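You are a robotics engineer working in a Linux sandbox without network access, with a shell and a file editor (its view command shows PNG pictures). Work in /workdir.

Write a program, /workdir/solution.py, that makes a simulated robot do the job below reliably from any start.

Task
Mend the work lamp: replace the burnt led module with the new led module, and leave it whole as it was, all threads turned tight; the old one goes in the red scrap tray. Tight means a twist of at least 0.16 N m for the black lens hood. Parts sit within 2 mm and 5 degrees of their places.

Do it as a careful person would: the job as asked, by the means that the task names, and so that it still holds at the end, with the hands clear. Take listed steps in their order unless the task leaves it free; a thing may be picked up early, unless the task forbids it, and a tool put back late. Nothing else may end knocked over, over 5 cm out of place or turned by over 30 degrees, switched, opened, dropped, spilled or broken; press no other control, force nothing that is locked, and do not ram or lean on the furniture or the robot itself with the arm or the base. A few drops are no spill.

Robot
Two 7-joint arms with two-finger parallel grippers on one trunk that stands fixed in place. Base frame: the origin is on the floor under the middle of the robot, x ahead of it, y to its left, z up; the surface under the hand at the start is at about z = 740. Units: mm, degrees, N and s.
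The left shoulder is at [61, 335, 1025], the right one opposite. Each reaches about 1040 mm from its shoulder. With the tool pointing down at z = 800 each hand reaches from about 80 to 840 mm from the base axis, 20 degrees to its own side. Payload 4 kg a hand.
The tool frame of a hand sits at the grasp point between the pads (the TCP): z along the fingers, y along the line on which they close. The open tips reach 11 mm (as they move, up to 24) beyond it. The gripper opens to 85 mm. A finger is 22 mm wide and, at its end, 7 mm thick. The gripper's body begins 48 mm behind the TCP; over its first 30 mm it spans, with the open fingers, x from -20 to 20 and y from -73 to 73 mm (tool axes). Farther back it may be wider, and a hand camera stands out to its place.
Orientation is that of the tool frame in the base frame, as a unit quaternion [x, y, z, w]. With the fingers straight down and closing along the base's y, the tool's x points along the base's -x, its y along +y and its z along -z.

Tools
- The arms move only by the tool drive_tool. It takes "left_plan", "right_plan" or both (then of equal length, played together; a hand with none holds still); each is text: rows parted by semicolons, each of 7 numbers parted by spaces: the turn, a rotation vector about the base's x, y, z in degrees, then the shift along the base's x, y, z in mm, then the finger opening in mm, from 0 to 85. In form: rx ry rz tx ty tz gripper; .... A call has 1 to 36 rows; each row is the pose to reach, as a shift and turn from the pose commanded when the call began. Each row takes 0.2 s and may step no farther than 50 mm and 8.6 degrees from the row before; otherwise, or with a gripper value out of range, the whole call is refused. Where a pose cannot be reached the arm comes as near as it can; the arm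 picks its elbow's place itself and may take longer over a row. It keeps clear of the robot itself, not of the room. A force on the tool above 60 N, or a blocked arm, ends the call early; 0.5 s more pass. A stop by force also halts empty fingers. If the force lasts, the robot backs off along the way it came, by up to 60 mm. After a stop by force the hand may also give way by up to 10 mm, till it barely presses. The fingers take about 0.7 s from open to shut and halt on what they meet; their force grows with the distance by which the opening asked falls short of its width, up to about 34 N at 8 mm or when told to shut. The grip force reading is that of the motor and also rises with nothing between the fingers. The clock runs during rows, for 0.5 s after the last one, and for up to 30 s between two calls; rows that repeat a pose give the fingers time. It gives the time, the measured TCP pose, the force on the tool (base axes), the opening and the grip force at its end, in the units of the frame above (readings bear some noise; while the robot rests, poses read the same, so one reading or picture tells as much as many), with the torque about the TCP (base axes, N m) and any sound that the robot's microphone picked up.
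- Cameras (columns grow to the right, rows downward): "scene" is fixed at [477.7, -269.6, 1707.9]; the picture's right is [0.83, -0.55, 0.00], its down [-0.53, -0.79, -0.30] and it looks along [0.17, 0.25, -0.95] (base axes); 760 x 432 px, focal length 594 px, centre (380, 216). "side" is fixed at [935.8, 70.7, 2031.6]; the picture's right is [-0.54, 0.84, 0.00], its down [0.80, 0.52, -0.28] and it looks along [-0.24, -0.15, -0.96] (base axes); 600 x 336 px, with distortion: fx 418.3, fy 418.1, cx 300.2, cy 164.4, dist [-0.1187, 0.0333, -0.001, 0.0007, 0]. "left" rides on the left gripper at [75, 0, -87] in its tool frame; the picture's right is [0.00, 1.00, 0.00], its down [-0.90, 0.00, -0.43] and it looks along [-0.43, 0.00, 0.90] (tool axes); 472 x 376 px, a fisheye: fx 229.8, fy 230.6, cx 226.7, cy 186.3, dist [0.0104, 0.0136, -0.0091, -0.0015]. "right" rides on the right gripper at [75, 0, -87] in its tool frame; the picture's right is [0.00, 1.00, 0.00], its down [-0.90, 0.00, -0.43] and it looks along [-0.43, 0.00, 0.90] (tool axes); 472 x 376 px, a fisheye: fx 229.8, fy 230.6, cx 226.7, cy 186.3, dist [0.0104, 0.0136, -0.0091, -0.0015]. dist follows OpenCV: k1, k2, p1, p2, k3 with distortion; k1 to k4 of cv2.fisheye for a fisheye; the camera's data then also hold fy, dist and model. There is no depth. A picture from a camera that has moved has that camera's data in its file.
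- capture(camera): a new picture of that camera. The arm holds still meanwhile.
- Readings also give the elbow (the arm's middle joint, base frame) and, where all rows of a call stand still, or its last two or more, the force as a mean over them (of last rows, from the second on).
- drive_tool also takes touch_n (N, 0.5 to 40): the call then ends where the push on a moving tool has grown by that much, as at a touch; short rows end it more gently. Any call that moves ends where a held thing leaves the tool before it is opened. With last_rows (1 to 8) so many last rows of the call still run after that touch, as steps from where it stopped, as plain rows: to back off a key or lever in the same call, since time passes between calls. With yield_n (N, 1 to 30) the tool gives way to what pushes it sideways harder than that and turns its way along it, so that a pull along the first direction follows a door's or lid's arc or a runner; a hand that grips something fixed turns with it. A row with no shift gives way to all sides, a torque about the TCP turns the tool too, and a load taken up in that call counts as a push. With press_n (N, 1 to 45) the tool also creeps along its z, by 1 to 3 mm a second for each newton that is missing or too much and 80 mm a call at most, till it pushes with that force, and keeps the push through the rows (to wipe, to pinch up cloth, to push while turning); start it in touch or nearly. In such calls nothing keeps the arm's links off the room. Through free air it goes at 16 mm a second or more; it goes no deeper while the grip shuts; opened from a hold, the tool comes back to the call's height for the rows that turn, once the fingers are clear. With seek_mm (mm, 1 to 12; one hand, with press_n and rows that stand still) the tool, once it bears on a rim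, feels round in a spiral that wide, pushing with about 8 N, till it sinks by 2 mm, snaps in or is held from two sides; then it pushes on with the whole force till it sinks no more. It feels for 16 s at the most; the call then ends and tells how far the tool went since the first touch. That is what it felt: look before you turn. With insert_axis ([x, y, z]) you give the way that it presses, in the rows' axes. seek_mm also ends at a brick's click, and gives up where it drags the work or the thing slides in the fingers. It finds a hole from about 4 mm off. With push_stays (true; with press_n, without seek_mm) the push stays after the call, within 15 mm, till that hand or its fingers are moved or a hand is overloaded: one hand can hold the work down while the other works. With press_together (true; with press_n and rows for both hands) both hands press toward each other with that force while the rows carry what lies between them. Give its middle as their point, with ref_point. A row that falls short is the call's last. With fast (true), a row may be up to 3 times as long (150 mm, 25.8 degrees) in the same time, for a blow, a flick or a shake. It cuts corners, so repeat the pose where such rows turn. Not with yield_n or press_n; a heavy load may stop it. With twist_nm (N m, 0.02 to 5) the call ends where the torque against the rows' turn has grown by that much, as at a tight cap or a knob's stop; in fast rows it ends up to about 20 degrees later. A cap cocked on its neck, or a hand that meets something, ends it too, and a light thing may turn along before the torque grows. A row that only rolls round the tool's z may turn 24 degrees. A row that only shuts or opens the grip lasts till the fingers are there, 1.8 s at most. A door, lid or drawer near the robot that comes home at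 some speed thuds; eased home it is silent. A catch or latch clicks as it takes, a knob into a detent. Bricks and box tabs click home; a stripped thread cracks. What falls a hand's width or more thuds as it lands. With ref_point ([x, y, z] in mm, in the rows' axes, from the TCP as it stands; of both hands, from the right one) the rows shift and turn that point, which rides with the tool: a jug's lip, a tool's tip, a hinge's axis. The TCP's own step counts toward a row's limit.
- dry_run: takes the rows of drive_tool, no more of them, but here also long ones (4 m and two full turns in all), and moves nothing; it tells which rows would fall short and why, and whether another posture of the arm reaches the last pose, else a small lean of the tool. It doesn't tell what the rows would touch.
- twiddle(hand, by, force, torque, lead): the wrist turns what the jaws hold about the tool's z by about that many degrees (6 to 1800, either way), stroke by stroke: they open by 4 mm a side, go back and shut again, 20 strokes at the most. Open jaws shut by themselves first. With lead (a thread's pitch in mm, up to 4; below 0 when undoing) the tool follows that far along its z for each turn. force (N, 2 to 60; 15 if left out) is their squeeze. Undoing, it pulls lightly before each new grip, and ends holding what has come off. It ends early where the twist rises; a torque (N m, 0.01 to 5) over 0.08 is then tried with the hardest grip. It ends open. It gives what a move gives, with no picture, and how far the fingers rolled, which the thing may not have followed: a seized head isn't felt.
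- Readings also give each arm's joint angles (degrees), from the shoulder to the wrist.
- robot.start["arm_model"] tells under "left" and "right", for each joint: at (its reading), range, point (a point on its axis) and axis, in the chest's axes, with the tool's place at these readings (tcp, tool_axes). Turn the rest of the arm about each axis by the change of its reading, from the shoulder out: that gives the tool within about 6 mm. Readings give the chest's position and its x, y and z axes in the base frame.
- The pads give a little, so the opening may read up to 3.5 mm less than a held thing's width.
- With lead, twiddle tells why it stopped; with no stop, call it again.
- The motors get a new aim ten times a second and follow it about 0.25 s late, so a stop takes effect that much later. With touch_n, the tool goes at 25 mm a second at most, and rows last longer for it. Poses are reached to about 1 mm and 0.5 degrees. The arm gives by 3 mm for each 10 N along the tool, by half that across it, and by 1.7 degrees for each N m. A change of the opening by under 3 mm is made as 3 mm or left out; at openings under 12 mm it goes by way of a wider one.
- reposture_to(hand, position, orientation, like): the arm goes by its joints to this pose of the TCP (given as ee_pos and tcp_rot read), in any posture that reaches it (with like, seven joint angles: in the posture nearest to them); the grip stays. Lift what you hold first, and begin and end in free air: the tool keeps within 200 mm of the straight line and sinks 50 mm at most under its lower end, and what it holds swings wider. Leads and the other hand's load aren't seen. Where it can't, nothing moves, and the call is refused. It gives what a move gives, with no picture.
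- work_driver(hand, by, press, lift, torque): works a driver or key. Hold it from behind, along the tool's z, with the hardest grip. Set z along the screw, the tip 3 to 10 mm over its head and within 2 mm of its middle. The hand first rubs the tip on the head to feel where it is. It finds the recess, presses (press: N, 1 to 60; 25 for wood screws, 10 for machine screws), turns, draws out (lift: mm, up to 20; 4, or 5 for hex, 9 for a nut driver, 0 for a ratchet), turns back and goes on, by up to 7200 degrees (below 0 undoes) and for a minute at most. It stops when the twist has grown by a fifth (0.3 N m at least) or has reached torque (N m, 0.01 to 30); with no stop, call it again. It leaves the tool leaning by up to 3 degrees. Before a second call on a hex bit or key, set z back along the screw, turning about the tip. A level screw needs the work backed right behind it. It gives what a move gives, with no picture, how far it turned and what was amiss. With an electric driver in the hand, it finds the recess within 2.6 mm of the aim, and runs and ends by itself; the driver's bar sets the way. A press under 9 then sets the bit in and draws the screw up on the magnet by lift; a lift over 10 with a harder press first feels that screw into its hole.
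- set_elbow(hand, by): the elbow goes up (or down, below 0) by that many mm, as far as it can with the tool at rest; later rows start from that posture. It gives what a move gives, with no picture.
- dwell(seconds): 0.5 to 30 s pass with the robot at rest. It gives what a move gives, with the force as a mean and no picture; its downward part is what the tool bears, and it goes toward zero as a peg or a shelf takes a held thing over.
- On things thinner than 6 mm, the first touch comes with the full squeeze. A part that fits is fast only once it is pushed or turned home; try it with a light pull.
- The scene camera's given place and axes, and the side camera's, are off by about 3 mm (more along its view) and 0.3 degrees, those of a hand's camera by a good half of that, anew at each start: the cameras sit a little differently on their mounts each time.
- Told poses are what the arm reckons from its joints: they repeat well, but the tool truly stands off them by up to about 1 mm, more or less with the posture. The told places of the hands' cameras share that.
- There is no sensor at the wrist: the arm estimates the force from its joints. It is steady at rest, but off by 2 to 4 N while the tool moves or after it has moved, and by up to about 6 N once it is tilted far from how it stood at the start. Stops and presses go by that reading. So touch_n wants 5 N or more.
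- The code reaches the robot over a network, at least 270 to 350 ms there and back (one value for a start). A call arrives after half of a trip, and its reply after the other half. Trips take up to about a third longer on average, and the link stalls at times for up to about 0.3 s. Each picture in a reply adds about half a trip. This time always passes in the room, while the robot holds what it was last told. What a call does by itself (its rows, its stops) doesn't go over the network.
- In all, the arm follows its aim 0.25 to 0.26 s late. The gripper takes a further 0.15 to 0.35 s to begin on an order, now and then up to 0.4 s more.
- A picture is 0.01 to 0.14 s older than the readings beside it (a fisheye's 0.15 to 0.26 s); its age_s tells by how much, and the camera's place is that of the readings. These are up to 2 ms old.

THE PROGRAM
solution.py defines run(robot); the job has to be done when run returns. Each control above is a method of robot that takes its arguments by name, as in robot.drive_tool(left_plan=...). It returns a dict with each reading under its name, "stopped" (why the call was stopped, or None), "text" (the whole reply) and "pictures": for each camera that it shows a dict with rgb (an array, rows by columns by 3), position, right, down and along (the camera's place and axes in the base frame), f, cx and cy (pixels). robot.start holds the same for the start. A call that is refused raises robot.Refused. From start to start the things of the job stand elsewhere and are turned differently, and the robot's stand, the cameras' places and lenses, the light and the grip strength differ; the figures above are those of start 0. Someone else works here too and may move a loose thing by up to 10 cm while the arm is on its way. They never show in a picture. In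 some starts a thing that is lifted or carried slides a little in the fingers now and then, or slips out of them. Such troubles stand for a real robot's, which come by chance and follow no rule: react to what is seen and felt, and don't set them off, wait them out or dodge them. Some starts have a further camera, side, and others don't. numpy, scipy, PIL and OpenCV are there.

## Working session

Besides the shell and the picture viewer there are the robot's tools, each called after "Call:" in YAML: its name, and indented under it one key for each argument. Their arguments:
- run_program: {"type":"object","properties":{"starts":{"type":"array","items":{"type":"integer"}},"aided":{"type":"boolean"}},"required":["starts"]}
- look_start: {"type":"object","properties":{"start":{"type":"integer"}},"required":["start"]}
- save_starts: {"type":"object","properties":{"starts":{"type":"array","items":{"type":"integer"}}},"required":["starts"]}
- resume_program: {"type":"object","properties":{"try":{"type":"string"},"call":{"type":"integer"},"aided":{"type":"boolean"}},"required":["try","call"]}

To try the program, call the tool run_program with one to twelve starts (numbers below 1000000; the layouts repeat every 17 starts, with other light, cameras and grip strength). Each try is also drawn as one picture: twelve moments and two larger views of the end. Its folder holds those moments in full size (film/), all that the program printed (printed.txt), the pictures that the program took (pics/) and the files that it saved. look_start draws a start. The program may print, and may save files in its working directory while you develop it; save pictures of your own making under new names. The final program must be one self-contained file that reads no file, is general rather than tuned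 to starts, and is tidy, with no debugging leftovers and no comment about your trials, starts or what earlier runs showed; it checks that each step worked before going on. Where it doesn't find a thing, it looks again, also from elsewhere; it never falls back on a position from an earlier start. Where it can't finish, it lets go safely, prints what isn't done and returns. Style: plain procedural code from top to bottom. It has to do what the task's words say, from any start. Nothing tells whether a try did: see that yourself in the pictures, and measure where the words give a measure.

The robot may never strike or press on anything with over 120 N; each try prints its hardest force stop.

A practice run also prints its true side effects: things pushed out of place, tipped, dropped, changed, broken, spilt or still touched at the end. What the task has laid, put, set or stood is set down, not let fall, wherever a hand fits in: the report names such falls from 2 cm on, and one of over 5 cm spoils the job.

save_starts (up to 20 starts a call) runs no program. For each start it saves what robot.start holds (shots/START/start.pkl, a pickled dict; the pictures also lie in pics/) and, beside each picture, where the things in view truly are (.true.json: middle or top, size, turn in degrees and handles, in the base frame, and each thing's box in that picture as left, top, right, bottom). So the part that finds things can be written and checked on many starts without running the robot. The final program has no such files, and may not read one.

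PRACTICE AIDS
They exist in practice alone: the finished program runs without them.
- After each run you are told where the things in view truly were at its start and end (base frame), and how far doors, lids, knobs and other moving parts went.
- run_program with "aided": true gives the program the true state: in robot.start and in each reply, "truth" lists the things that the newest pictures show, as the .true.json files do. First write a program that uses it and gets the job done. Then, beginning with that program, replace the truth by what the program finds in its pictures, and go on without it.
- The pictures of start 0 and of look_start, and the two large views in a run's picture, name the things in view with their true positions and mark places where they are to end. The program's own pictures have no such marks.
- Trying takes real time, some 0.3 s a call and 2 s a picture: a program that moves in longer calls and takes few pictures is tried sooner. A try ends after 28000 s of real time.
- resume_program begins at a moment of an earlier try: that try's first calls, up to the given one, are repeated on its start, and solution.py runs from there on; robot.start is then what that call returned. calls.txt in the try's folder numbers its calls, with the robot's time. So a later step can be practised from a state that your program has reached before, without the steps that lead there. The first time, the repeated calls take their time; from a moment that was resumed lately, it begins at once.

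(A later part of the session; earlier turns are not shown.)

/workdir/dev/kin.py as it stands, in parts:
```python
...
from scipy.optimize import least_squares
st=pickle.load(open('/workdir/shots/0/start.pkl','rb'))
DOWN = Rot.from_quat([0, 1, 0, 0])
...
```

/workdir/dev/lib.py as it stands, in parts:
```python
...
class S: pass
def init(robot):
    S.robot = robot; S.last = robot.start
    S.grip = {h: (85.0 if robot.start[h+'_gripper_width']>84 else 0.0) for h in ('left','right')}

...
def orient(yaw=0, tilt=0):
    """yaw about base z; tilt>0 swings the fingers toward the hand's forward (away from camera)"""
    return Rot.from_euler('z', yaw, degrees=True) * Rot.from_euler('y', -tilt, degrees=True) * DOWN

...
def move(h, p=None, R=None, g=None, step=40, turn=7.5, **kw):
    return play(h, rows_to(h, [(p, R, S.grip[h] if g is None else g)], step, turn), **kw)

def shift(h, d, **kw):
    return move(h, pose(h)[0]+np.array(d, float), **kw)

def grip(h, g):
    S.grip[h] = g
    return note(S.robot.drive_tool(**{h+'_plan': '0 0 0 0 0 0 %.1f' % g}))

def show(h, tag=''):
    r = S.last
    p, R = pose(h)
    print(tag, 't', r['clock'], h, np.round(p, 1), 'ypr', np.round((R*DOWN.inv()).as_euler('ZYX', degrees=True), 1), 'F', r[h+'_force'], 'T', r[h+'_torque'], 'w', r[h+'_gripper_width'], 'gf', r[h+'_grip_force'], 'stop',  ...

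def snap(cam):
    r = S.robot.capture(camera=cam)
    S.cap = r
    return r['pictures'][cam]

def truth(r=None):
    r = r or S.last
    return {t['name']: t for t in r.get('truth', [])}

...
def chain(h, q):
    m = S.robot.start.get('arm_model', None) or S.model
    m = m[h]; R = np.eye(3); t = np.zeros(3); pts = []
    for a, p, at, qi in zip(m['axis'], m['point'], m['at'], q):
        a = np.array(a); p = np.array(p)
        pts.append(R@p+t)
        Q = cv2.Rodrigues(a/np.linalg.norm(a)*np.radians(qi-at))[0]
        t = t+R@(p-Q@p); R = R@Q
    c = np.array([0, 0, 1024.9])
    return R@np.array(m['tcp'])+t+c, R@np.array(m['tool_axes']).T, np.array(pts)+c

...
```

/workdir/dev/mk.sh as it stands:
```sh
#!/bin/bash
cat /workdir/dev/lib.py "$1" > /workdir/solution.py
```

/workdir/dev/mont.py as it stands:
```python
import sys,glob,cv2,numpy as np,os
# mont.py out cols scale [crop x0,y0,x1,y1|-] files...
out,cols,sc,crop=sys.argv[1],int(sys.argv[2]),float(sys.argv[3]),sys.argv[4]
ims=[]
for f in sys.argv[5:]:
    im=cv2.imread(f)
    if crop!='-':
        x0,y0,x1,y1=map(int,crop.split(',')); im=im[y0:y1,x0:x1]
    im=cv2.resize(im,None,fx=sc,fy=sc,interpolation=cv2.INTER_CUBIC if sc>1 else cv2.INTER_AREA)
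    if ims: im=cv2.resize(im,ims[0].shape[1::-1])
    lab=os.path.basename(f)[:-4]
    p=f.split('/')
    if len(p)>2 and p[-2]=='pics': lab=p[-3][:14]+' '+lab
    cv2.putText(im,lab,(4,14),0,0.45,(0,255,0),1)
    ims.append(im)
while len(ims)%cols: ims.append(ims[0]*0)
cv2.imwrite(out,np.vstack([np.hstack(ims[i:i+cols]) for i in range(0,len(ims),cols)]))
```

Call:
run_program:
  starts: [12]
  aided: true

```text
start 12: the program ran to its end; ended at 143 s after 25 calls; force stops 0; side effects: hl body is still touched; hl hood is still touched; picture: runs/004_start12/film.png
truly, at the start (base frame, mm): yellow lamp body middle [501.0, -2.0, 765.0], turned -91.0 degrees; reflector middle [500.0, -36.0, 797.0], turned -91.0 degrees; lens middle [500.0, -36.0, 818.0], turned -91.0 degrees; new led module middle [480.0, -205.0, 750.0], turned -57.0 degrees; black lens hood middle [500.0, -36.0, 801.0], turned -91.0 degrees; burnt led module middle [500.0, -36.0, 788.0], turned -91.0 degrees; scrap tray top [624.0, 236.0, 744.0], turned -115.0 degrees; red scrap tray middle [624.0, 236.0, 754.0], turned -115.0 degrees; work lamp leaflet middle [779.0, -95.0, 873.0], turned -78.0 degrees
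truly, at the end (base frame, mm): yellow lamp body middle [502.0, -1.0, 765.0], turned -90.0 degrees; reflector middle [502.0, -35.0, 797.0], turned -90.0 degrees; lens middle [502.0, -35.0, 819.0], turned -90.0 degrees; new led module middle [480.0, -205.0, 750.0], turned -57.0 degrees; black lens hood middle [502.0, -36.0, 811.0], turned 50.0 degrees; burnt led module middle [502.0, -35.0, 788.0], turned -90.0 degrees; scrap tray top [624.0, 236.0, 744.0], turned -115.0 degrees; red scrap tray middle [624.0, 236.0, 754.0], turned -115.0 degrees; work lamp leaflet middle [779.0, -95.0, 873.0], turned -78.0 degrees
[0.04, -0.07, -0.37] w 85.1 gf 0.1 stop None
 t 9.0 left [502.3  46.5 763.9] ypr [89.4 60.   0.3] F [0.4, 2.8, 1.5] T [-0.13, -0.14, -0.45] w 85.1 gf 0.1 stop None
 t 12.9 left [502.7  46.8 764.1] ypr [89.4 60.   0.1] F [1.9, 2.9, 1.2] T [-0.25, -0.03, -0.21] w 57.9 gf 30.7 stop None
repost right [  7.  13.   0.  96.  -0.  71. -97.] 0.0 -> [5.2, 13.4, -2.5, 96.2, 0.7, 70.5, -97.6] None
 t 33.8 right [501.7 -36.2 810.4] ypr [89.8 -0.2 -0.1] F [1.4, 1.1, 0.1] T [-0.09, 0.2, -0.09] w 85.1 gf 0.1 stop None
 t 36.8 right [501.3 -35.8 809.4] ypr [89.8 -0.2 -0.2] F [1.2, 0.3, 0.5] T [0.02, 0.21, -0.18] w 57.9 gf 30.6 stop None
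clock: 98.8
left_ee_pos: [502.2, 46.5, 764.0]
left_tcp_rot: [-0.608, 0.614, -0.353, -0.357]
left_force: [-0.8, 3.2, 1.3]
left_mean force: [-0.92, 2.83, 1.83]
left_torque: [-0.16, -0.12, -0.06]
left_gripper_width: 57.9
left_grip_force: 31.2
left_joint angles: [-21.0, 69.6, -34.7, 103.7, -58.9, 32.8, 151.8]
left_elbow: [424.9, 477.1, 1175.0]
right_ee_pos: [501.5, -35.5, 814.1]
right_tcp_rot: [0.705, 0.71, 0.0, -0.003]
right_force: [1.7, 0.3, 1.1]
right_mean force: [1.68, 0.3, 1.05]
right_torque: [0.1, 0.19, -0.13]
right_gripper_width: 72.0
right_grip_force: 0.0
right_joint angles: [17.0, 47.9, -28.8, 85.7, 25.9, 53.2, 37.0]
right_elbow: [358.1, -245.1, 1309.1]
chest position: [-0.0, 0.0, 1024.9]
chest axes: [[1.0, 0.0, 0.0], [0.0, 1.0, 0.0], [0.0, 0.0, 1.0]]
fingers rolled: -720.0
strokes: 5
 t 98.8 right [501.5 -35.5 814.1] ypr [-89.6   0.2  -0.2] F [1.7, 0.3, 1.1] T [0.1, 0.19, -0.13] w 72.0 gf 0.0 stop None
clock: 142.0
left_ee_pos: [503.0, 47.0, 764.0]
left_tcp_rot: [-0.609, 0.613, -0.353, -0.358]
left_force: [0.9, 2.2, 1.0]
left_torque: [0.28, -0.31, -0.32]
left_gripper_width: 57.9
left_grip_force: 30.2
left_joint angles: [-21.1, 69.7, -34.7, 103.6, -58.8, 32.9, 151.7]
left_elbow: [424.9, 477.7, 1174.1]
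right_ee_pos: [502.0, -35.1, 822.6]
right_tcp_rot: [-0.426, 0.905, -0.004, 0.001]
right_force: [1.9, 0.2, -1.8]
right_torque: [0.14, 0.21, -0.19]
right_gripper_width: 57.9
right_grip_force: 30.7
right_joint angles: [5.3, 56.9, -55.9, 84.8, 50.2, 65.5, 159.7]
right_elbow: [409.1, -306.0, 1258.9]
chest position: [-0.0, 0.0, 1024.9]
chest axes: [[1.0, 0.0, 0.0], [0.0, 1.0, 0.0], [0.0, 0.0, 1.0]]
fingers rolled: -500.0
strokes: 4
stopped: it has come off its thread and is still held
 t 142.0 right [502.  -35.1 822.6] ypr [50.4  0.1 -0.5] F [1.9, 0.2, -1.8] T [0.14, 0.21, -0.19] w 57.9 gf 30.7 stop it has come off its thread and is still held
```

```bash
cd /workdir; P=runs/004_start12/pics; ls $P | grep png | tr '\n' ' '; cat runs/004_start12/calls.txt | tail -12;  python3 dev/mont.py dev/m.png 3 1 - $(ls $P/*_{left,right}.png | grep -v 000_)
```

```text
000_left.png 000_right.png 000_scene.png 000_side.png 004_left.png 007_left.png 008_scene.png 009_side.png 011_left.png 016_right.png 019_right.png 020_scene.png 021_left.png 025_left.png 026_scene.png 029_left.png 030_scene.png 14 31.1 s capture
15 33.8 s drive_tool
16 34.1 s capture
17 34.6 s capture
18 35.0 s capture
19 36.8 s drive_tool
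20 98.8 s twiddle
21 99.1 s capture
22 99.5 s capture
23 142.0 s twiddle
24 142.3 s capture
25 142.8 s capture
```

View /workdir/dev/m.png

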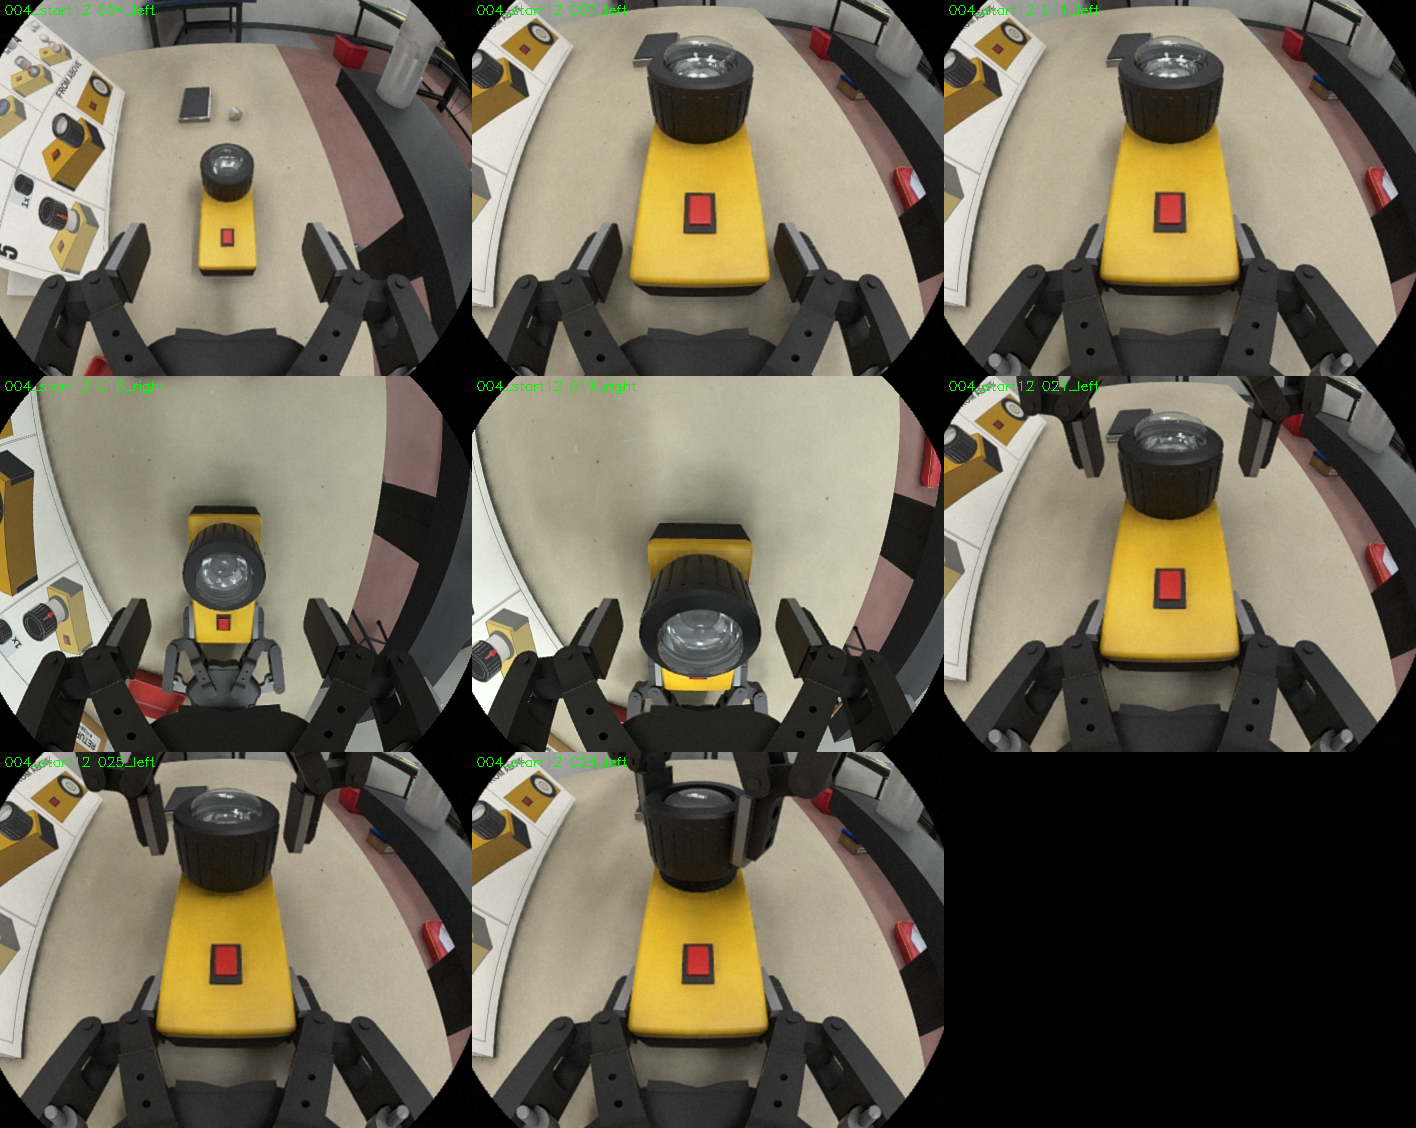

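View /workdir/runs/004_start12/film.png

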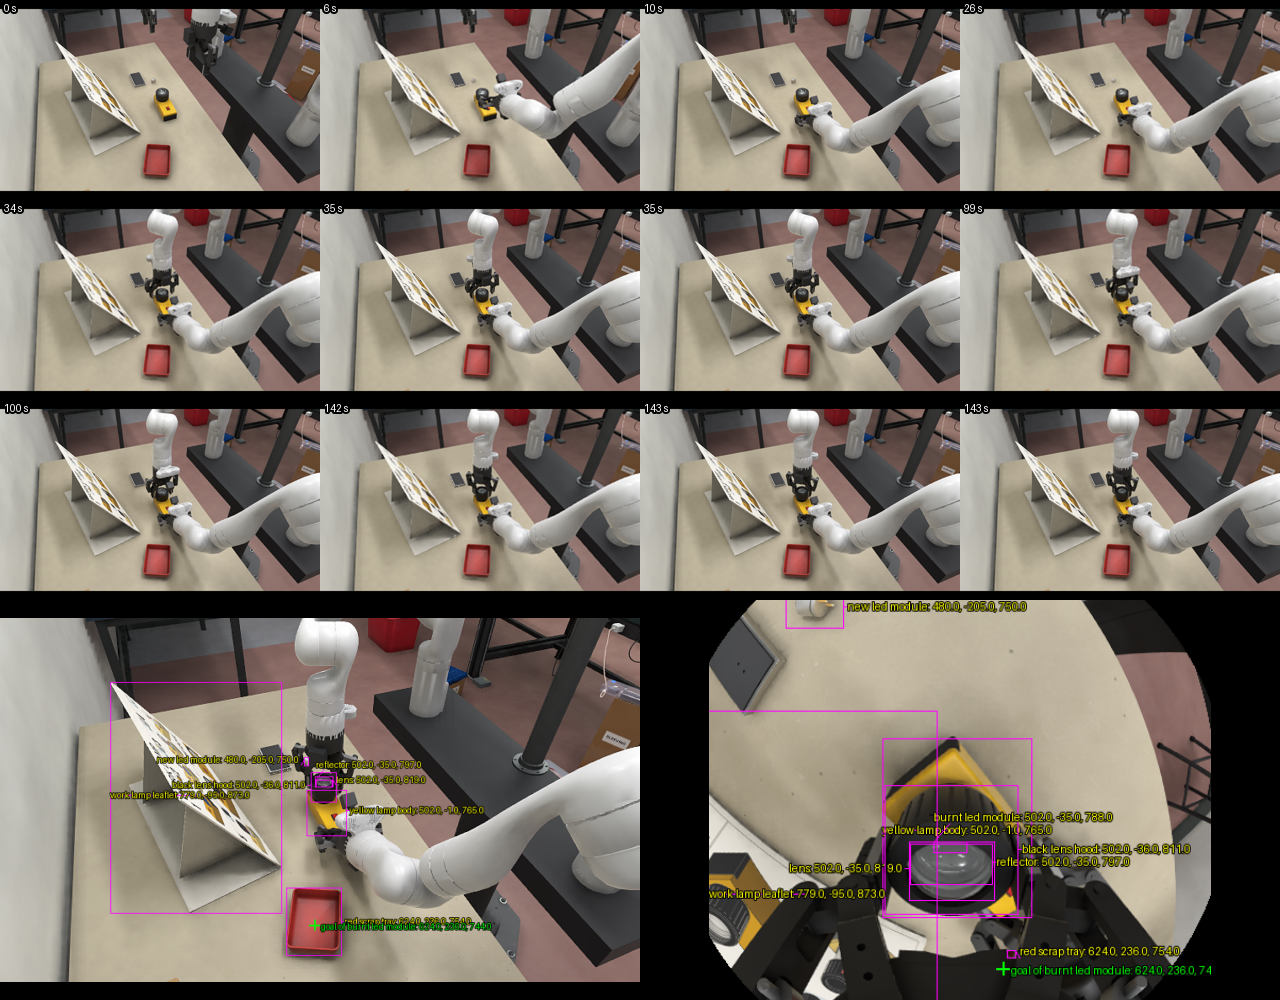

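```bash
cd /workdir; python3 - <<'E'
import pickle
d=pickle.load(open('shots/0/start.pkl','rb'))
open('dev/lib.py','a').write('\nS.model = '+repr(d['arm_model'])+'\n')
E
cat > dev/e3.py <<'E'
def run(robot):
    init(robot); S.grip['right'] = 0; S.grip['left'] = 0
    print(list(robot.start))
    s = np.array([502, -35, 0.])
    shift('right', [0, 0, 55], step=10); show('right', 'lifted'); snap('left'); snap('right')
    move('right', None, orient(300)); move('right', None, orient(180)); move('right', None, orient(90)); show('right'); snap('right'); snap('left')
    move('right', [400, -160, 878]); move('right', [400, -160, 790]); show('right')
    shift('right', [0, 0, -35], step=4, touch_n=6); show('right', 'hood down'); print(S.last['text'])
    grip('right', 85); snap('right'); shift('right', [0, 0, 100]); snap('right')
    move('right', [s[0], s[1], 880], orient(90)); snap('right')
    move('right', [s[0], s[1], 835], orient(90)); snap('right'); snap('left')
    move('right', [s[0], s[1], 818], orient(90), g=60); show('right'); snap('right'); snap('left')
    grip('right', 38); show('right', 'reflector'); snap('left')
    shift('right', [0, 0, 8], step=2); show('right'); snap('left')
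    shift('right', [0, 0, 40], step=10); show('right'); snap('left'); snap('right')
    move('right', [400, -290, 870]); move('right', [400, -290, 790]); show('right')
    shift('right', [0, 0, -25], step=4, touch_n=6); show('right', 'reflector down')
    grip('right', 85); snap('right'); shift('right', [0, 0, 60]); snap('right'); shift('right', [0, 0, 60])
    move('right', [s[0], s[1], 880], orient(90)); snap('right'); snap('left')
    move('right', [s[0], s[1], 813], orient(90), g=36); show('right'); snap('right'); snap('left')
    grip('right', 0); show('right', 'module'); snap('left'); snap('right')
    for i in range(8):
        shift('right', [0, 0, 2], step=2); show('right'); show('left')
    snap('left'); snap('right')
    shift('right', [0, 0, 20], step=10); snap('left'); snap('right')
    shift('right', [0, -40, 20], step=10); snap('left'); snap('right')
E
dev/mk.sh dev/e3.py
```

```text
(no output)
```

Call:
resume_program:
  try: "004_start12"
  call: 23
  aided: true

```text
start 12: the program ran to its end; ended at 218 s after 63 calls; force stops 0; side effects: hl body is still touched; picture: runs/005_start12/film.png
truly, at the start (base frame, mm): yellow lamp body middle [501.0, -2.0, 765.0], turned -91.0 degrees; reflector middle [500.0, -36.0, 797.0], turned -91.0 degrees; lens middle [500.0, -36.0, 818.0], turned -91.0 degrees; new led module middle [480.0, -205.0, 750.0], turned -57.0 degrees; black lens hood middle [500.0, -36.0, 801.0], turned -91.0 degrees; burnt led module middle [500.0, -36.0, 788.0], turned -91.0 degrees; scrap tray top [624.0, 236.0, 744.0], turned -115.0 degrees; red scrap tray middle [624.0, 236.0, 754.0], turned -115.0 degrees; work lamp leaflet middle [779.0, -95.0, 873.0], turned -78.0 degrees
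truly, at the end (base frame, mm): yellow lamp body middle [501.0, -5.0, 776.0], turned -90.0 degrees; reflector middle [399.0, -290.0, 755.0], turned -91.0 degrees; lens middle [399.0, -290.0, 776.0], turned -91.0 degrees; new led module middle [480.0, -205.0, 750.0], turned -57.0 degrees; black lens hood middle [401.0, -159.0, 758.0], turned 90.0 degrees; burnt led module middle [501.0, -36.0, 807.0], turned -90.0 degrees; scrap tray top [624.0, 236.0, 744.0], turned -115.0 degrees; red scrap tray middle [624.0, 236.0, 754.0], turned -115.0 degrees; work lamp leaflet middle [779.0, -95.0, 873.0], turned -78.0 degrees
topped in row 6 (right hand): the force on the tool changed by as much as was asked; the commanded pose now lies on the row's line, as far along as the tool got
 t 199.2 right [501.3 -34.8 813.2] ypr [90.   0.1  0.1] F [0.6, 0.9, 3.3] T [-0.07, 0.04, -0.13] w 36.0 gf 0.0 stop None
module t 201.8 right [501.9 -34.9 813.9] ypr [90.   0.1 -0.1] F [1.2, 0.7, 3.0] T [0.03, 0.03, -0.19] w 20.0 gf 30.8 stop None
 t 203.8 right [501.4 -35.3 813.9] ypr [90.   0.1  0.2] F [0.8, 0.4, -0.2] T [-0.04, 0.01, -0.17] w 20.0 gf 30.5 stop None
 t 203.8 left [502.4  47.8 763.9] ypr [89.6 60.4  0.2] F [-1.0, 5.3, 0.4] T [-0.05, -0.15, -0.38] w 57.9 gf 30.7 stop None
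 t 204.8 right [501.6 -35.6 815. ] ypr [90.   0.2  0.1] F [1.5, 0.1, -3.8] T [-0.17, -0.06, -0.16] w 20.0 gf 30.5 stop None
 t 204.8 left [502.7  47.4 764.6] ypr [89.5 60.7  0.1] F [-0.2, 4.2, 1.1] T [-0.43, -0.05, -0.46] w 57.9 gf 31.1 stop None
 t 205.8 right [501.7 -35.5 816.7] ypr [89.8  0.2  0.1] F [1.3, -0.1, -7.2] T [-0.15, -0.05, -0.14] w 20.0 gf 30.5 stop None
 t 205.8 left [503.   47.4 765.5] ypr [89.6 61.1  0.2] F [-0.3, 4.1, 3.4] T [-0.62, -0.03, -0.43] w 57.9 gf 30.8 stop None
 t 206.9 right [501.7 -35.4 817.3] ypr [90.   0.2  0.1] F [2.0, 0.0, -8.9] T [-0.18, 0.05, -0.22] w 20.0 gf 30.7 stop None
 t 206.9 left [503.2  47.3 766.2] ypr [89.6 61.3  0.2] F [-0.5, 3.2, 3.9] T [-0.72, -0.04, -0.45] w 57.9 gf 30.6 stop None
 t 207.9 right [501.  -35.2 819.8] ypr [90.   0.2  0.1] F [3.0, -0.5, -9.8] T [0.01, 0.13, -0.29] w 20.0 gf 30.9 stop None
 t 207.9 left [502.7  46.9 766.7] ypr [89.4 61.5  0.1] F [-1.4, 3.0, 5.5] T [-0.73, -0.13, -0.44] w 57.9 gf 30.8 stop None
 t 208.9 right [501.3 -35.2 821.7] ypr [90.   0.2  0.1] F [3.0, -0.5, -10.4] T [0.14, 0.21, -0.25] w 20.0 gf 30.9 stop None
 t 208.9 left [502.4  46.6 766.9] ypr [89.3 61.6 -0. ] F [-1.1, 2.8, 6.9] T [-0.62, -0.12, -0.41] w 57.9 gf 30.3 stop None
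 t 210.1 right [501.5 -35.  823.6] ypr [90.   0.2  0.1] F [3.0, 0.8, -10.7] T [0.07, 0.31, -0.25] w 20.0 gf 30.6 stop None
 t 210.1 left [502.5  46.2 767.2] ypr [89.3 61.6 -0. ] F [-1.1, 2.2, 6.2] T [-0.78, -0.1, -0.36] w 57.9 gf 31.1 stop None
 t 211.1 right [501.8 -34.7 825.1] ypr [90.   0.2  0.1] F [3.0, 1.3, -11.4] T [0.15, 0.29, -0.22] w 20.0 gf 30.6 stop None
 t 211.1 left [502.4  45.9 767.6] ypr [89.3 61.7  0. ] F [-1.2, 1.8, 6.9] T [-0.79, -0.11, -0.34] w 57.9 gf 31.0 stop None
  stopped right stopped in row 5 (right hand): the held thing left the tool; the commanded pose is now the measured one
```

```bash
cd /workdir; P=runs/005_start12/pics; cut -c1-220 runs/005_start12/printed.txt | head -50;  F=($(ls $P/*_{left,right}.png | grep -v 000_ | sort)); echo ${#F[@]}; python3 dev/mont.py dev/m.png 4 0.85 - ${F[@]:0:16};  python3 dev/mont.py dev/m2.png 4 0.85 - ${F[@]:16}; cat runs/005_start12/calls.txt | tr '\n' ';'
```

```text
['stopped', 'text', 'clock', 'left_ee_pos', 'left_tcp_rot', 'left_force', 'left_torque', 'left_gripper_width', 'left_grip_force', 'left_joint angles', 'left_elbow', 'right_ee_pos', 'right_tcp_rot', 'right_force', 'right_
lifted t 144.2 right [502.  -34.4 878. ] ypr [50.6 -0.1 -0.4] F [1.5, 0.5, -1.3] T [0.05, 0.08, -0.06] w 57.9 gf 30.5 stop None
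 t 156.7 right [502.1 -34.8 876.7] ypr [89.8  0.   0.2] F [1.5, 0.8, 0.0] T [-0.05, 0.24, -0.1] w 57.9 gf 30.7 stop None
 t 160.9 right [ 400.5 -159.5  789.9] ypr [90.   0.   0.2] F [1.0, 0.6, 0.5] T [0.05, 0.12, -0.16] w 57.9 gf 30.7 stop None
  stopped right stopped in row 7 (right hand): the force on the tool changed by as much as was asked; the commanded pose now lies on the row's line, as far along as the tool got
hood down t 163.2 right [ 401.  -158.9  770.1] ypr [90.   0.   0.2] F [0.1, 2.4, 1.5] T [-0.11, -0.16, -0.06] w 57.9 gf 30.3 stop stopped in row 7 (right hand): the force on the tool changed by as much as was asked; the 
clock: 163.2
left_ee_pos: [502.9, 47.0, 764.1]
left_tcp_rot: [-0.609, 0.613, -0.354, -0.357]
left_force: [-0.4, 3.6, 0.4]
left_torque: [-0.21, 0.06, -0.06]
left_gripper_width: 57.9
left_grip_force: 30.5
left_joint angles: [-21.1, 69.6, -34.7, 103.6, -58.7, 33.0, 151.7]
left_elbow: [424.9, 477.1, 1175.1]
right_ee_pos: [401.0, -158.9, 770.1]
right_tcp_rot: [-0.707, 0.707, 0.001, -0.001]
right_force: [0.1, 2.4, 1.5]
right_torque: [-0.11, -0.16, -0.06]
right_gripper_width: 57.9
right_grip_force: 30.3
right_joint angles: [37.4, 36.7, 15.4, 119.1, -20.7, 26.9, -96.4]
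right_elbow: [264.2, -180.9, 1361.2]
right joints allow a turn about the tool's z of: [120.0, -360.0]
chest position: [-0.0, 0.0, 1024.9]
chest axes: [[1.0, 0.0, 0.0], [0.0, 1.0, 0.0], [0.0, 0.0, 1.0]]
stopped in row 7 (right hand): the force on the tool changed by as much as was asked; the commanded pose now lies on the row's line, as far along as the tool got
 t 173.2 right [501.5 -35.  818.2] ypr [90.  -0.1  0.1] F [1.9, 1.4, 0.5] T [0.0, 0.22, -0.13] w 60.0 gf 0.0 stop None
reflector t 176.3 right [501.7 -34.7 818.4] ypr [90.  -0.1  0.1] F [2.4, 1.5, 0.1] T [-0.07, 0.33, -0.25] w 44.0 gf 17.9 stop None
 t 178.4 right [502.2 -35.  825.8] ypr [90.   0.   0.2] F [1.9, 0.9, -1.4] T [-0.06, 0.21, -0.28] w 44.0 gf 17.9 stop None
 t 180.4 right [502.2 -35.1 866.5] ypr [90.  -0.1  0.1] F [0.1, 0.9, -2.4] T [-0.05, -0.01, -0.14] w 44.0 gf 18.4 stop None
 t 184.9 right [ 400.2 -290.4  789.4] ypr [90.   0.   0.2] F [1.8, 0.0, 0.4] T [0.13, 0.22, -0.12] w 44.0 gf 18.3 stop None
  stopped right stopped in row 6 (right hand): the force on the tool changed by as much as was asked; the commanded pose now lies on the row's line, as far along as the tool got
reflector down t 186.9 right [ 400.6 -290.3  776.1] ypr [90.  0.  0.] F [-0.6, 0.4, 0.1] T [-0.02, -0.21, -0.06] w 44.0 gf 18.4 stop stopped in row 6 (right hand): the force on the tool changed by as much as was asked; t
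 t 199.2 right [501.3 -34.8 813.2] ypr [90.   0.1  0.1] F [0.6, 0.9, 3.3] T [-0.07, 0.04, -0.13] w 36.0 gf 0.0 stop None
module t 201.8 right [501.9 -34.9 813.9] ypr [90.   0.1 -0.1] F [1.2, 0.7, 3.0] T [0.03, 0.03, -0.19] w 20.0 gf 30.8 stop None
 t 203.8 right [501.4 -35.3 813.9] ypr [90.   0.1  0.2] F [0.8, 0.4, -0.2] T [-0.04, 0.01, -0.17] w 20.0 gf 30.5 stop None
 t 203.8 left [502.4  47.8 763.9] ypr [89.6 60.4  0.2] F [-1.0, 5.3, 0.4] T [-0.05, -0.15, -0.38] w 57.9 gf 30.7 stop None
 t 204.8 right [501.6 -35.6 815. ] ypr [90.   0.2  0.1] F [1.5, 0.1, -3.8] T [-0.17, -0.06, -0.16] w 20.0 gf 30.5 stop None
 t 204.8 left [502.7  47.4 764.6] ypr [89.5 60.7  0.1] F [-0.2, 4.2, 1.1] T [-0.43, -0.05, -0.46] w 57.9 gf 31.1 stop None
 t 205.8 right [501.7 -35.5 816.7] ypr [89.8  0.2  0.1] F [1.3, -0.1, -7.2] T [-0.15, -0.05, -0.14] w 20.0 gf 30.5 stop None
 t 205.8 left [503.   47.4 765.5] ypr [89.6 61.1  0.2] F [-0.3, 4.1, 3.4] T [-0.62, -0.03, -0.43] w 57.9 gf 30.8 stop None
 t 206.9 right [501.7 -35.4 817.3] ypr [90.   0.2  0.1] F [2.0, 0.0, -8.9] T [-0.18, 0.05, -0.22] w 20.0 gf 30.7 stop None
 t 206.9 left [503.2  47.3 766.2] ypr [89.6 61.3  0.2] F [-0.5, 3.2, 3.9] T [-0.72, -0.04, -0.45] w 57.9 gf 30.6 stop None
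 t 207.9 right [501.  -35.2 819.8] ypr [90.   0.2  0.1] F [3.0, -0.5, -9.8] T [0.01, 0.13, -0.29] w 20.0 gf 30.9 stop None
 t 207.9 left [502.7  46.9 766.7] ypr [89.4 61.5  0.1] F [-1.4, 3.0, 5.5] T [-0.73, -0.13, -0.44] w 57.9 gf 30.8 stop None
 t 208.9 right [501.3 -35.2 821.7] ypr [90.   0.2  0.1] F [3.0, -0.5, -10.4] T [0.14, 0.21, -0.25] w 20.0 gf 30.9 stop None
 t 208.9 left [502.4  46.6 766.9] ypr [89.3 61.6 -0. ] F [-1.1, 2.8, 6.9] T [-0.62, -0.12, -0.41] w 57.9 gf 30.3 stop None
 t 210.1 right [501.5 -35.  823.6] ypr [90.   0.2  0.1] F [3.0, 0.8, -10.7] T [0.07, 0.31, -0.25] w 20.0 gf 30.6 stop None
 t 210.1 left [502.5  46.2 767.2] ypr [89.3 61.6 -0. ] F [-1.1, 2.2, 6.2] T [-0.78, -0.1, -0.36] w 57.9 gf 31.1 stop None
29
1 3.1 s drive_tool;2 5.7 s drive_tool;3 6.0 s capture;4 7.6 s drive_tool;5 9.0 s drive_tool;6 9.4 s capture;7 9.9 s capture;8 10.4 s capture;9 12.9 s drive_tool;10 13.2 s capture;11 26.4 s reposture_to;12 29.0 s drive_tool;13 30.8 s drive_tool;14 31.1 s capture;15 33.8 s drive_tool;16 34.1 s capture;17 34.6 s capture;18 35.0 s capture;19 36.8 s drive_tool;20 98.8 s twiddle;21 99.1 s capture;22 99.5 s capture;23 142.0 s twiddle;24 144.2 s drive_tool;25 144.5 s capture;26 145.0 s capture;27 148.9 s drive_tool;28 153.1 s drive_tool;29 156.7 s drive_tool;30 157.0 s capture;31 157.5 s capture;32 159.5 s drive_tool;33 160.9 s drive_tool;34 163.2 s drive_tool;35 164.6 s drive_tool;36 164.9 s capture;37 166.6 s drive_tool;38 166.9 s capture;39 169.0 s drive_tool;40 169.4 s capture;41 170.8 s drive_tool;42 171.1 s capture;43 171.6 s capture;44 173.2 s drive_tool;45 173.5 s capture;46 173.9 s capture;47 176.3 s drive_tool;48 176.7 s capture;49 178.4 s drive_tool;50 178.7 s capture;51 180.4 s drive_tool;52 180.7 s capture;53 181.2 s capture;54 183.6 s drive_tool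;55 184.9 s drive_tool;56 186.9 s drive_tool;57 189.1 s drive_tool;58 189.4 s capture;59 191.5 s drive_tool;60 191.9 s capture;61 193.2 s drive_tool;62 196.2 s drive_tool;63 196.6 s capture;64 197.0 s capture;65 199.2 s drive_tool;66 199.5 s capture;67 199.9 s capture;68 201.8 s drive_tool;69 202.1 s capture;70 202.7 s capture;71 203.8 s drive_tool;72 204.8 s drive_tool;73 205.8 s drive_tool;74 206.9 s drive_tool;75 207.9 s drive_tool;76 208.9 s drive_tool;77 210.1 s drive_tool;78 211.1 s drive_tool;79 211.4 s capture;80 212.0 s capture;81 213.3 s drive_tool;82 213.6 s capture;83 214.1 s capture;84 216.5 s drive_tool;85 216.8 s capture;86 217.2 s capture;
```

View /workdir/dev/m.png

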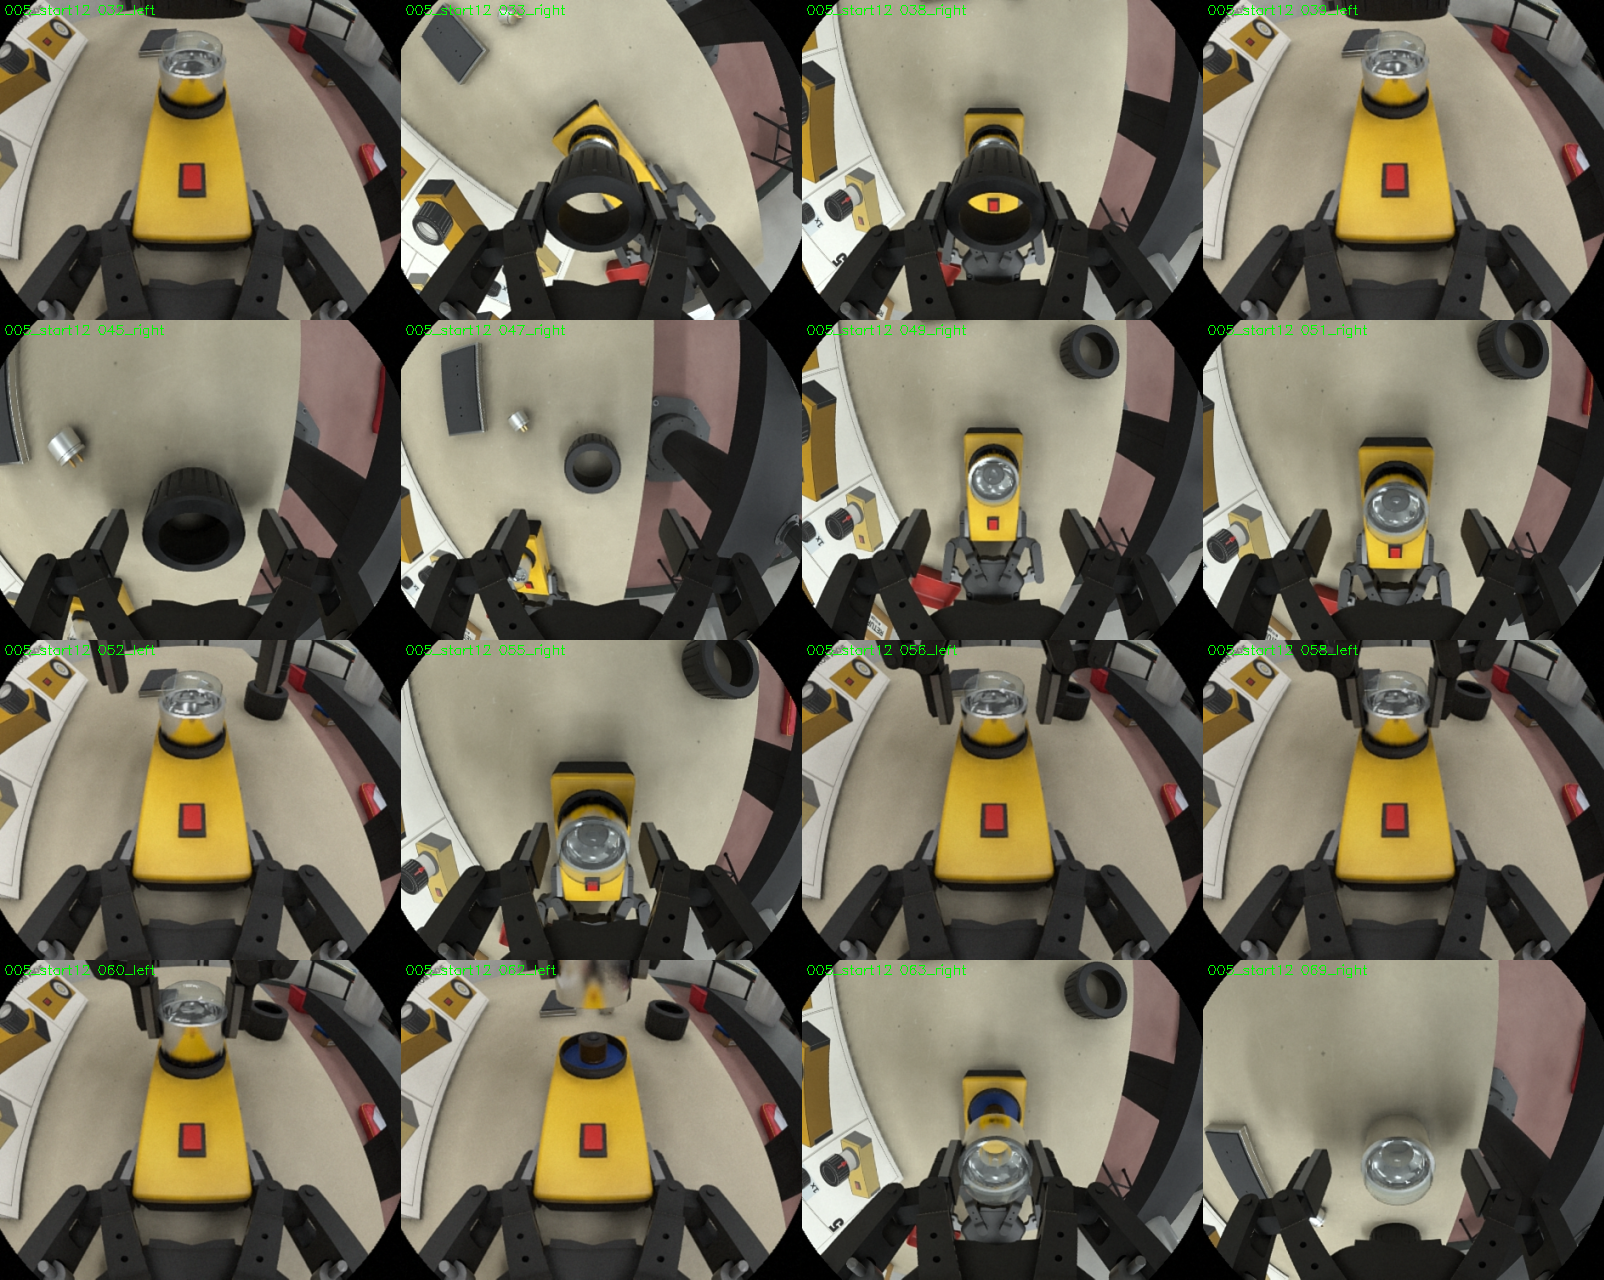

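View /workdir/dev/m2.png

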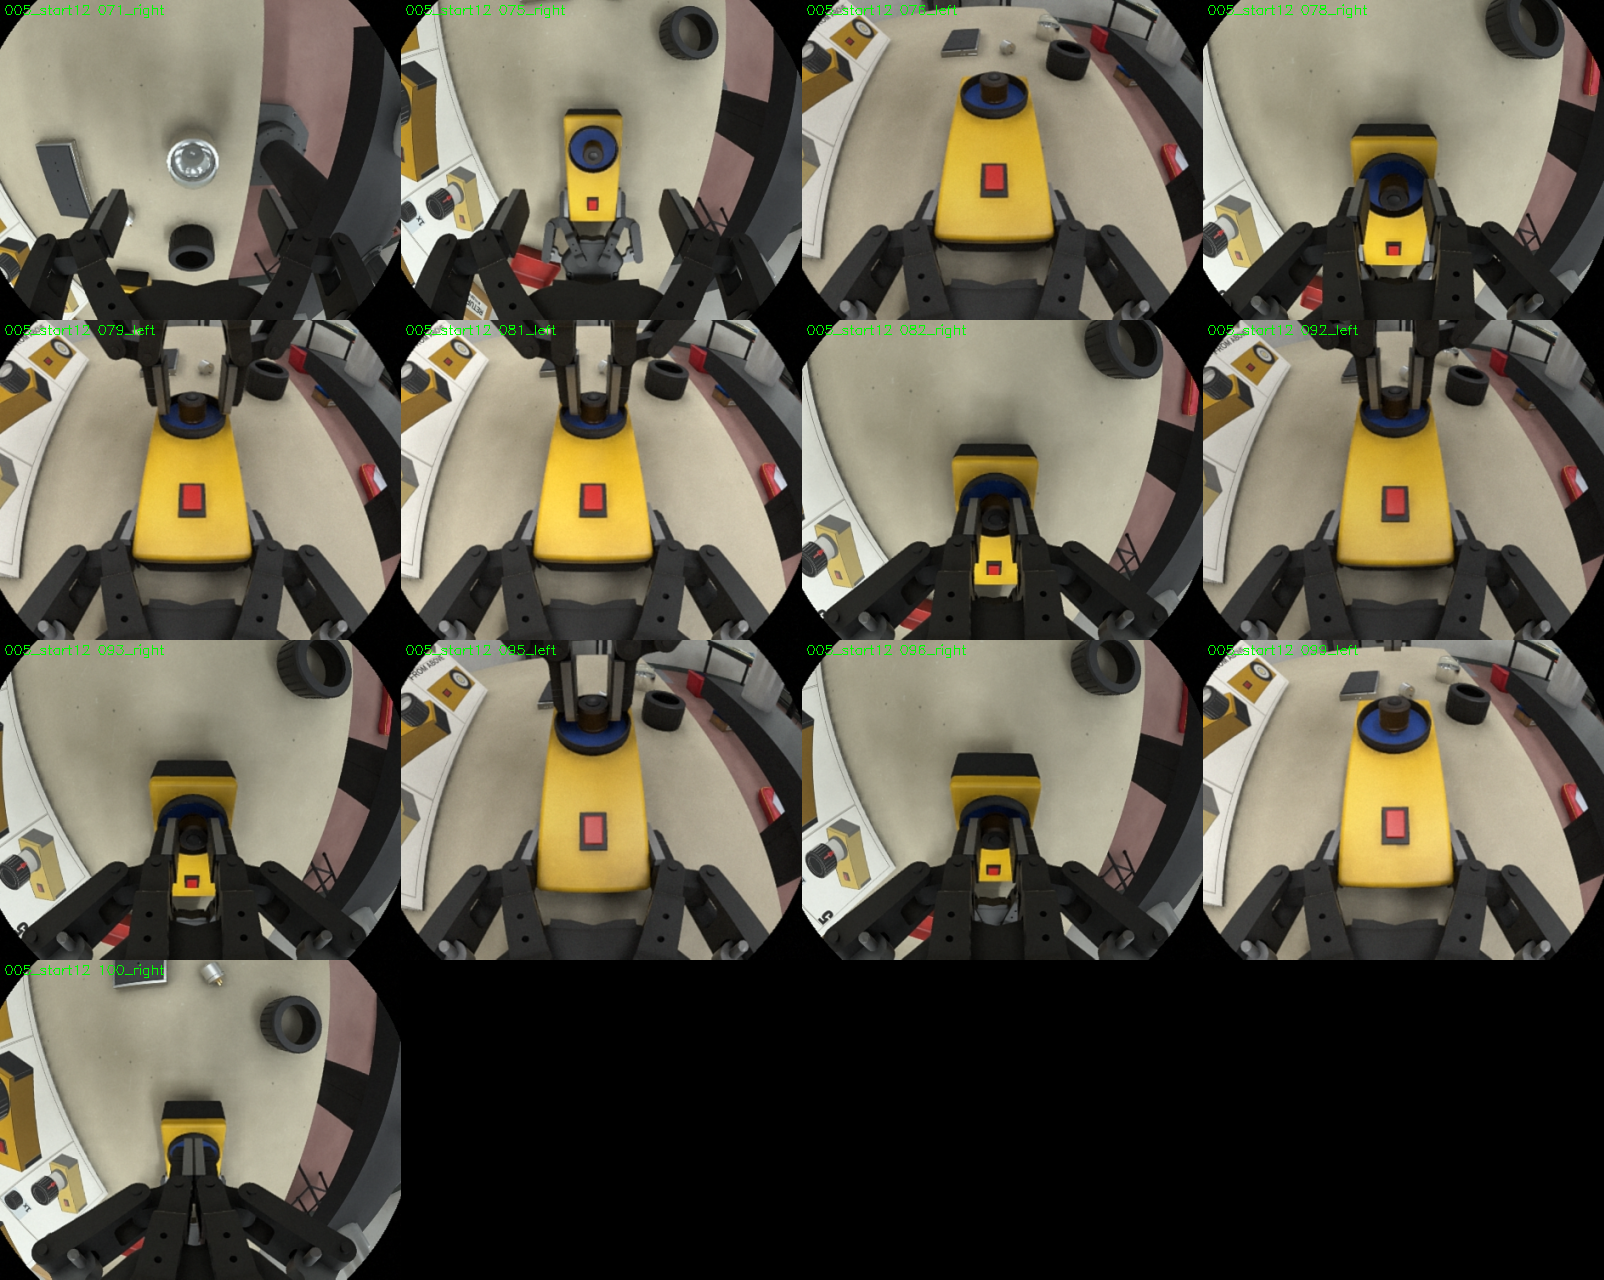

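```bash
cd /workdir; cat > dev/e4.py <<'E'
def run(robot):
    init(robot); S.grip['right'] = 85; S.grip['left'] = 0
    snap('left'); print(truth(S.cap)['yellow lamp body'])
    c = np.array([502, -1, 0.]); yaw = -90.3
    d = np.array([np.cos(np.radians(yaw)), np.sin(np.radians(yaw)), 0]); up = np.array([0, 0, 1.])
    s = c+34*d
    Rr = orient(yaw+180, 32); pr = c+47*d+767*up
    move('right', pr+40*d+90*up, Rr); snap('right')
    move('right', pr, Rr, step=15); show('right'); snap('right'); snap('left')
    grip('left', 85); grip('right', 0); show('right'); snap('left')
    Rl = orient(yaw+180, -60); a = Rl.apply([0, 0, 1])
    pl = s+804*up-17*a
    shift('left', [0, 10, 60]); move('left', pl+25*up-15*d, Rl, g=34); show('left'); snap('left'); snap('right')
    move('left', pl, Rl, step=8); move('left', pl, Rl); show('left'); snap('left'); snap('right'); snap('scene'); snap('side')
    grip('left', 0); show('left'); snap('left'); snap('right')
    for i in range(12):
        shift('left', [0, 0, 1.5], step=2); show('left'); show('right')
    snap('left'); snap('right')
    shift('left', [0, 20, 25], step=10); snap('left'); snap('right')
E
dev/mk.sh dev/e4.py
```

```text
(no output)
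```

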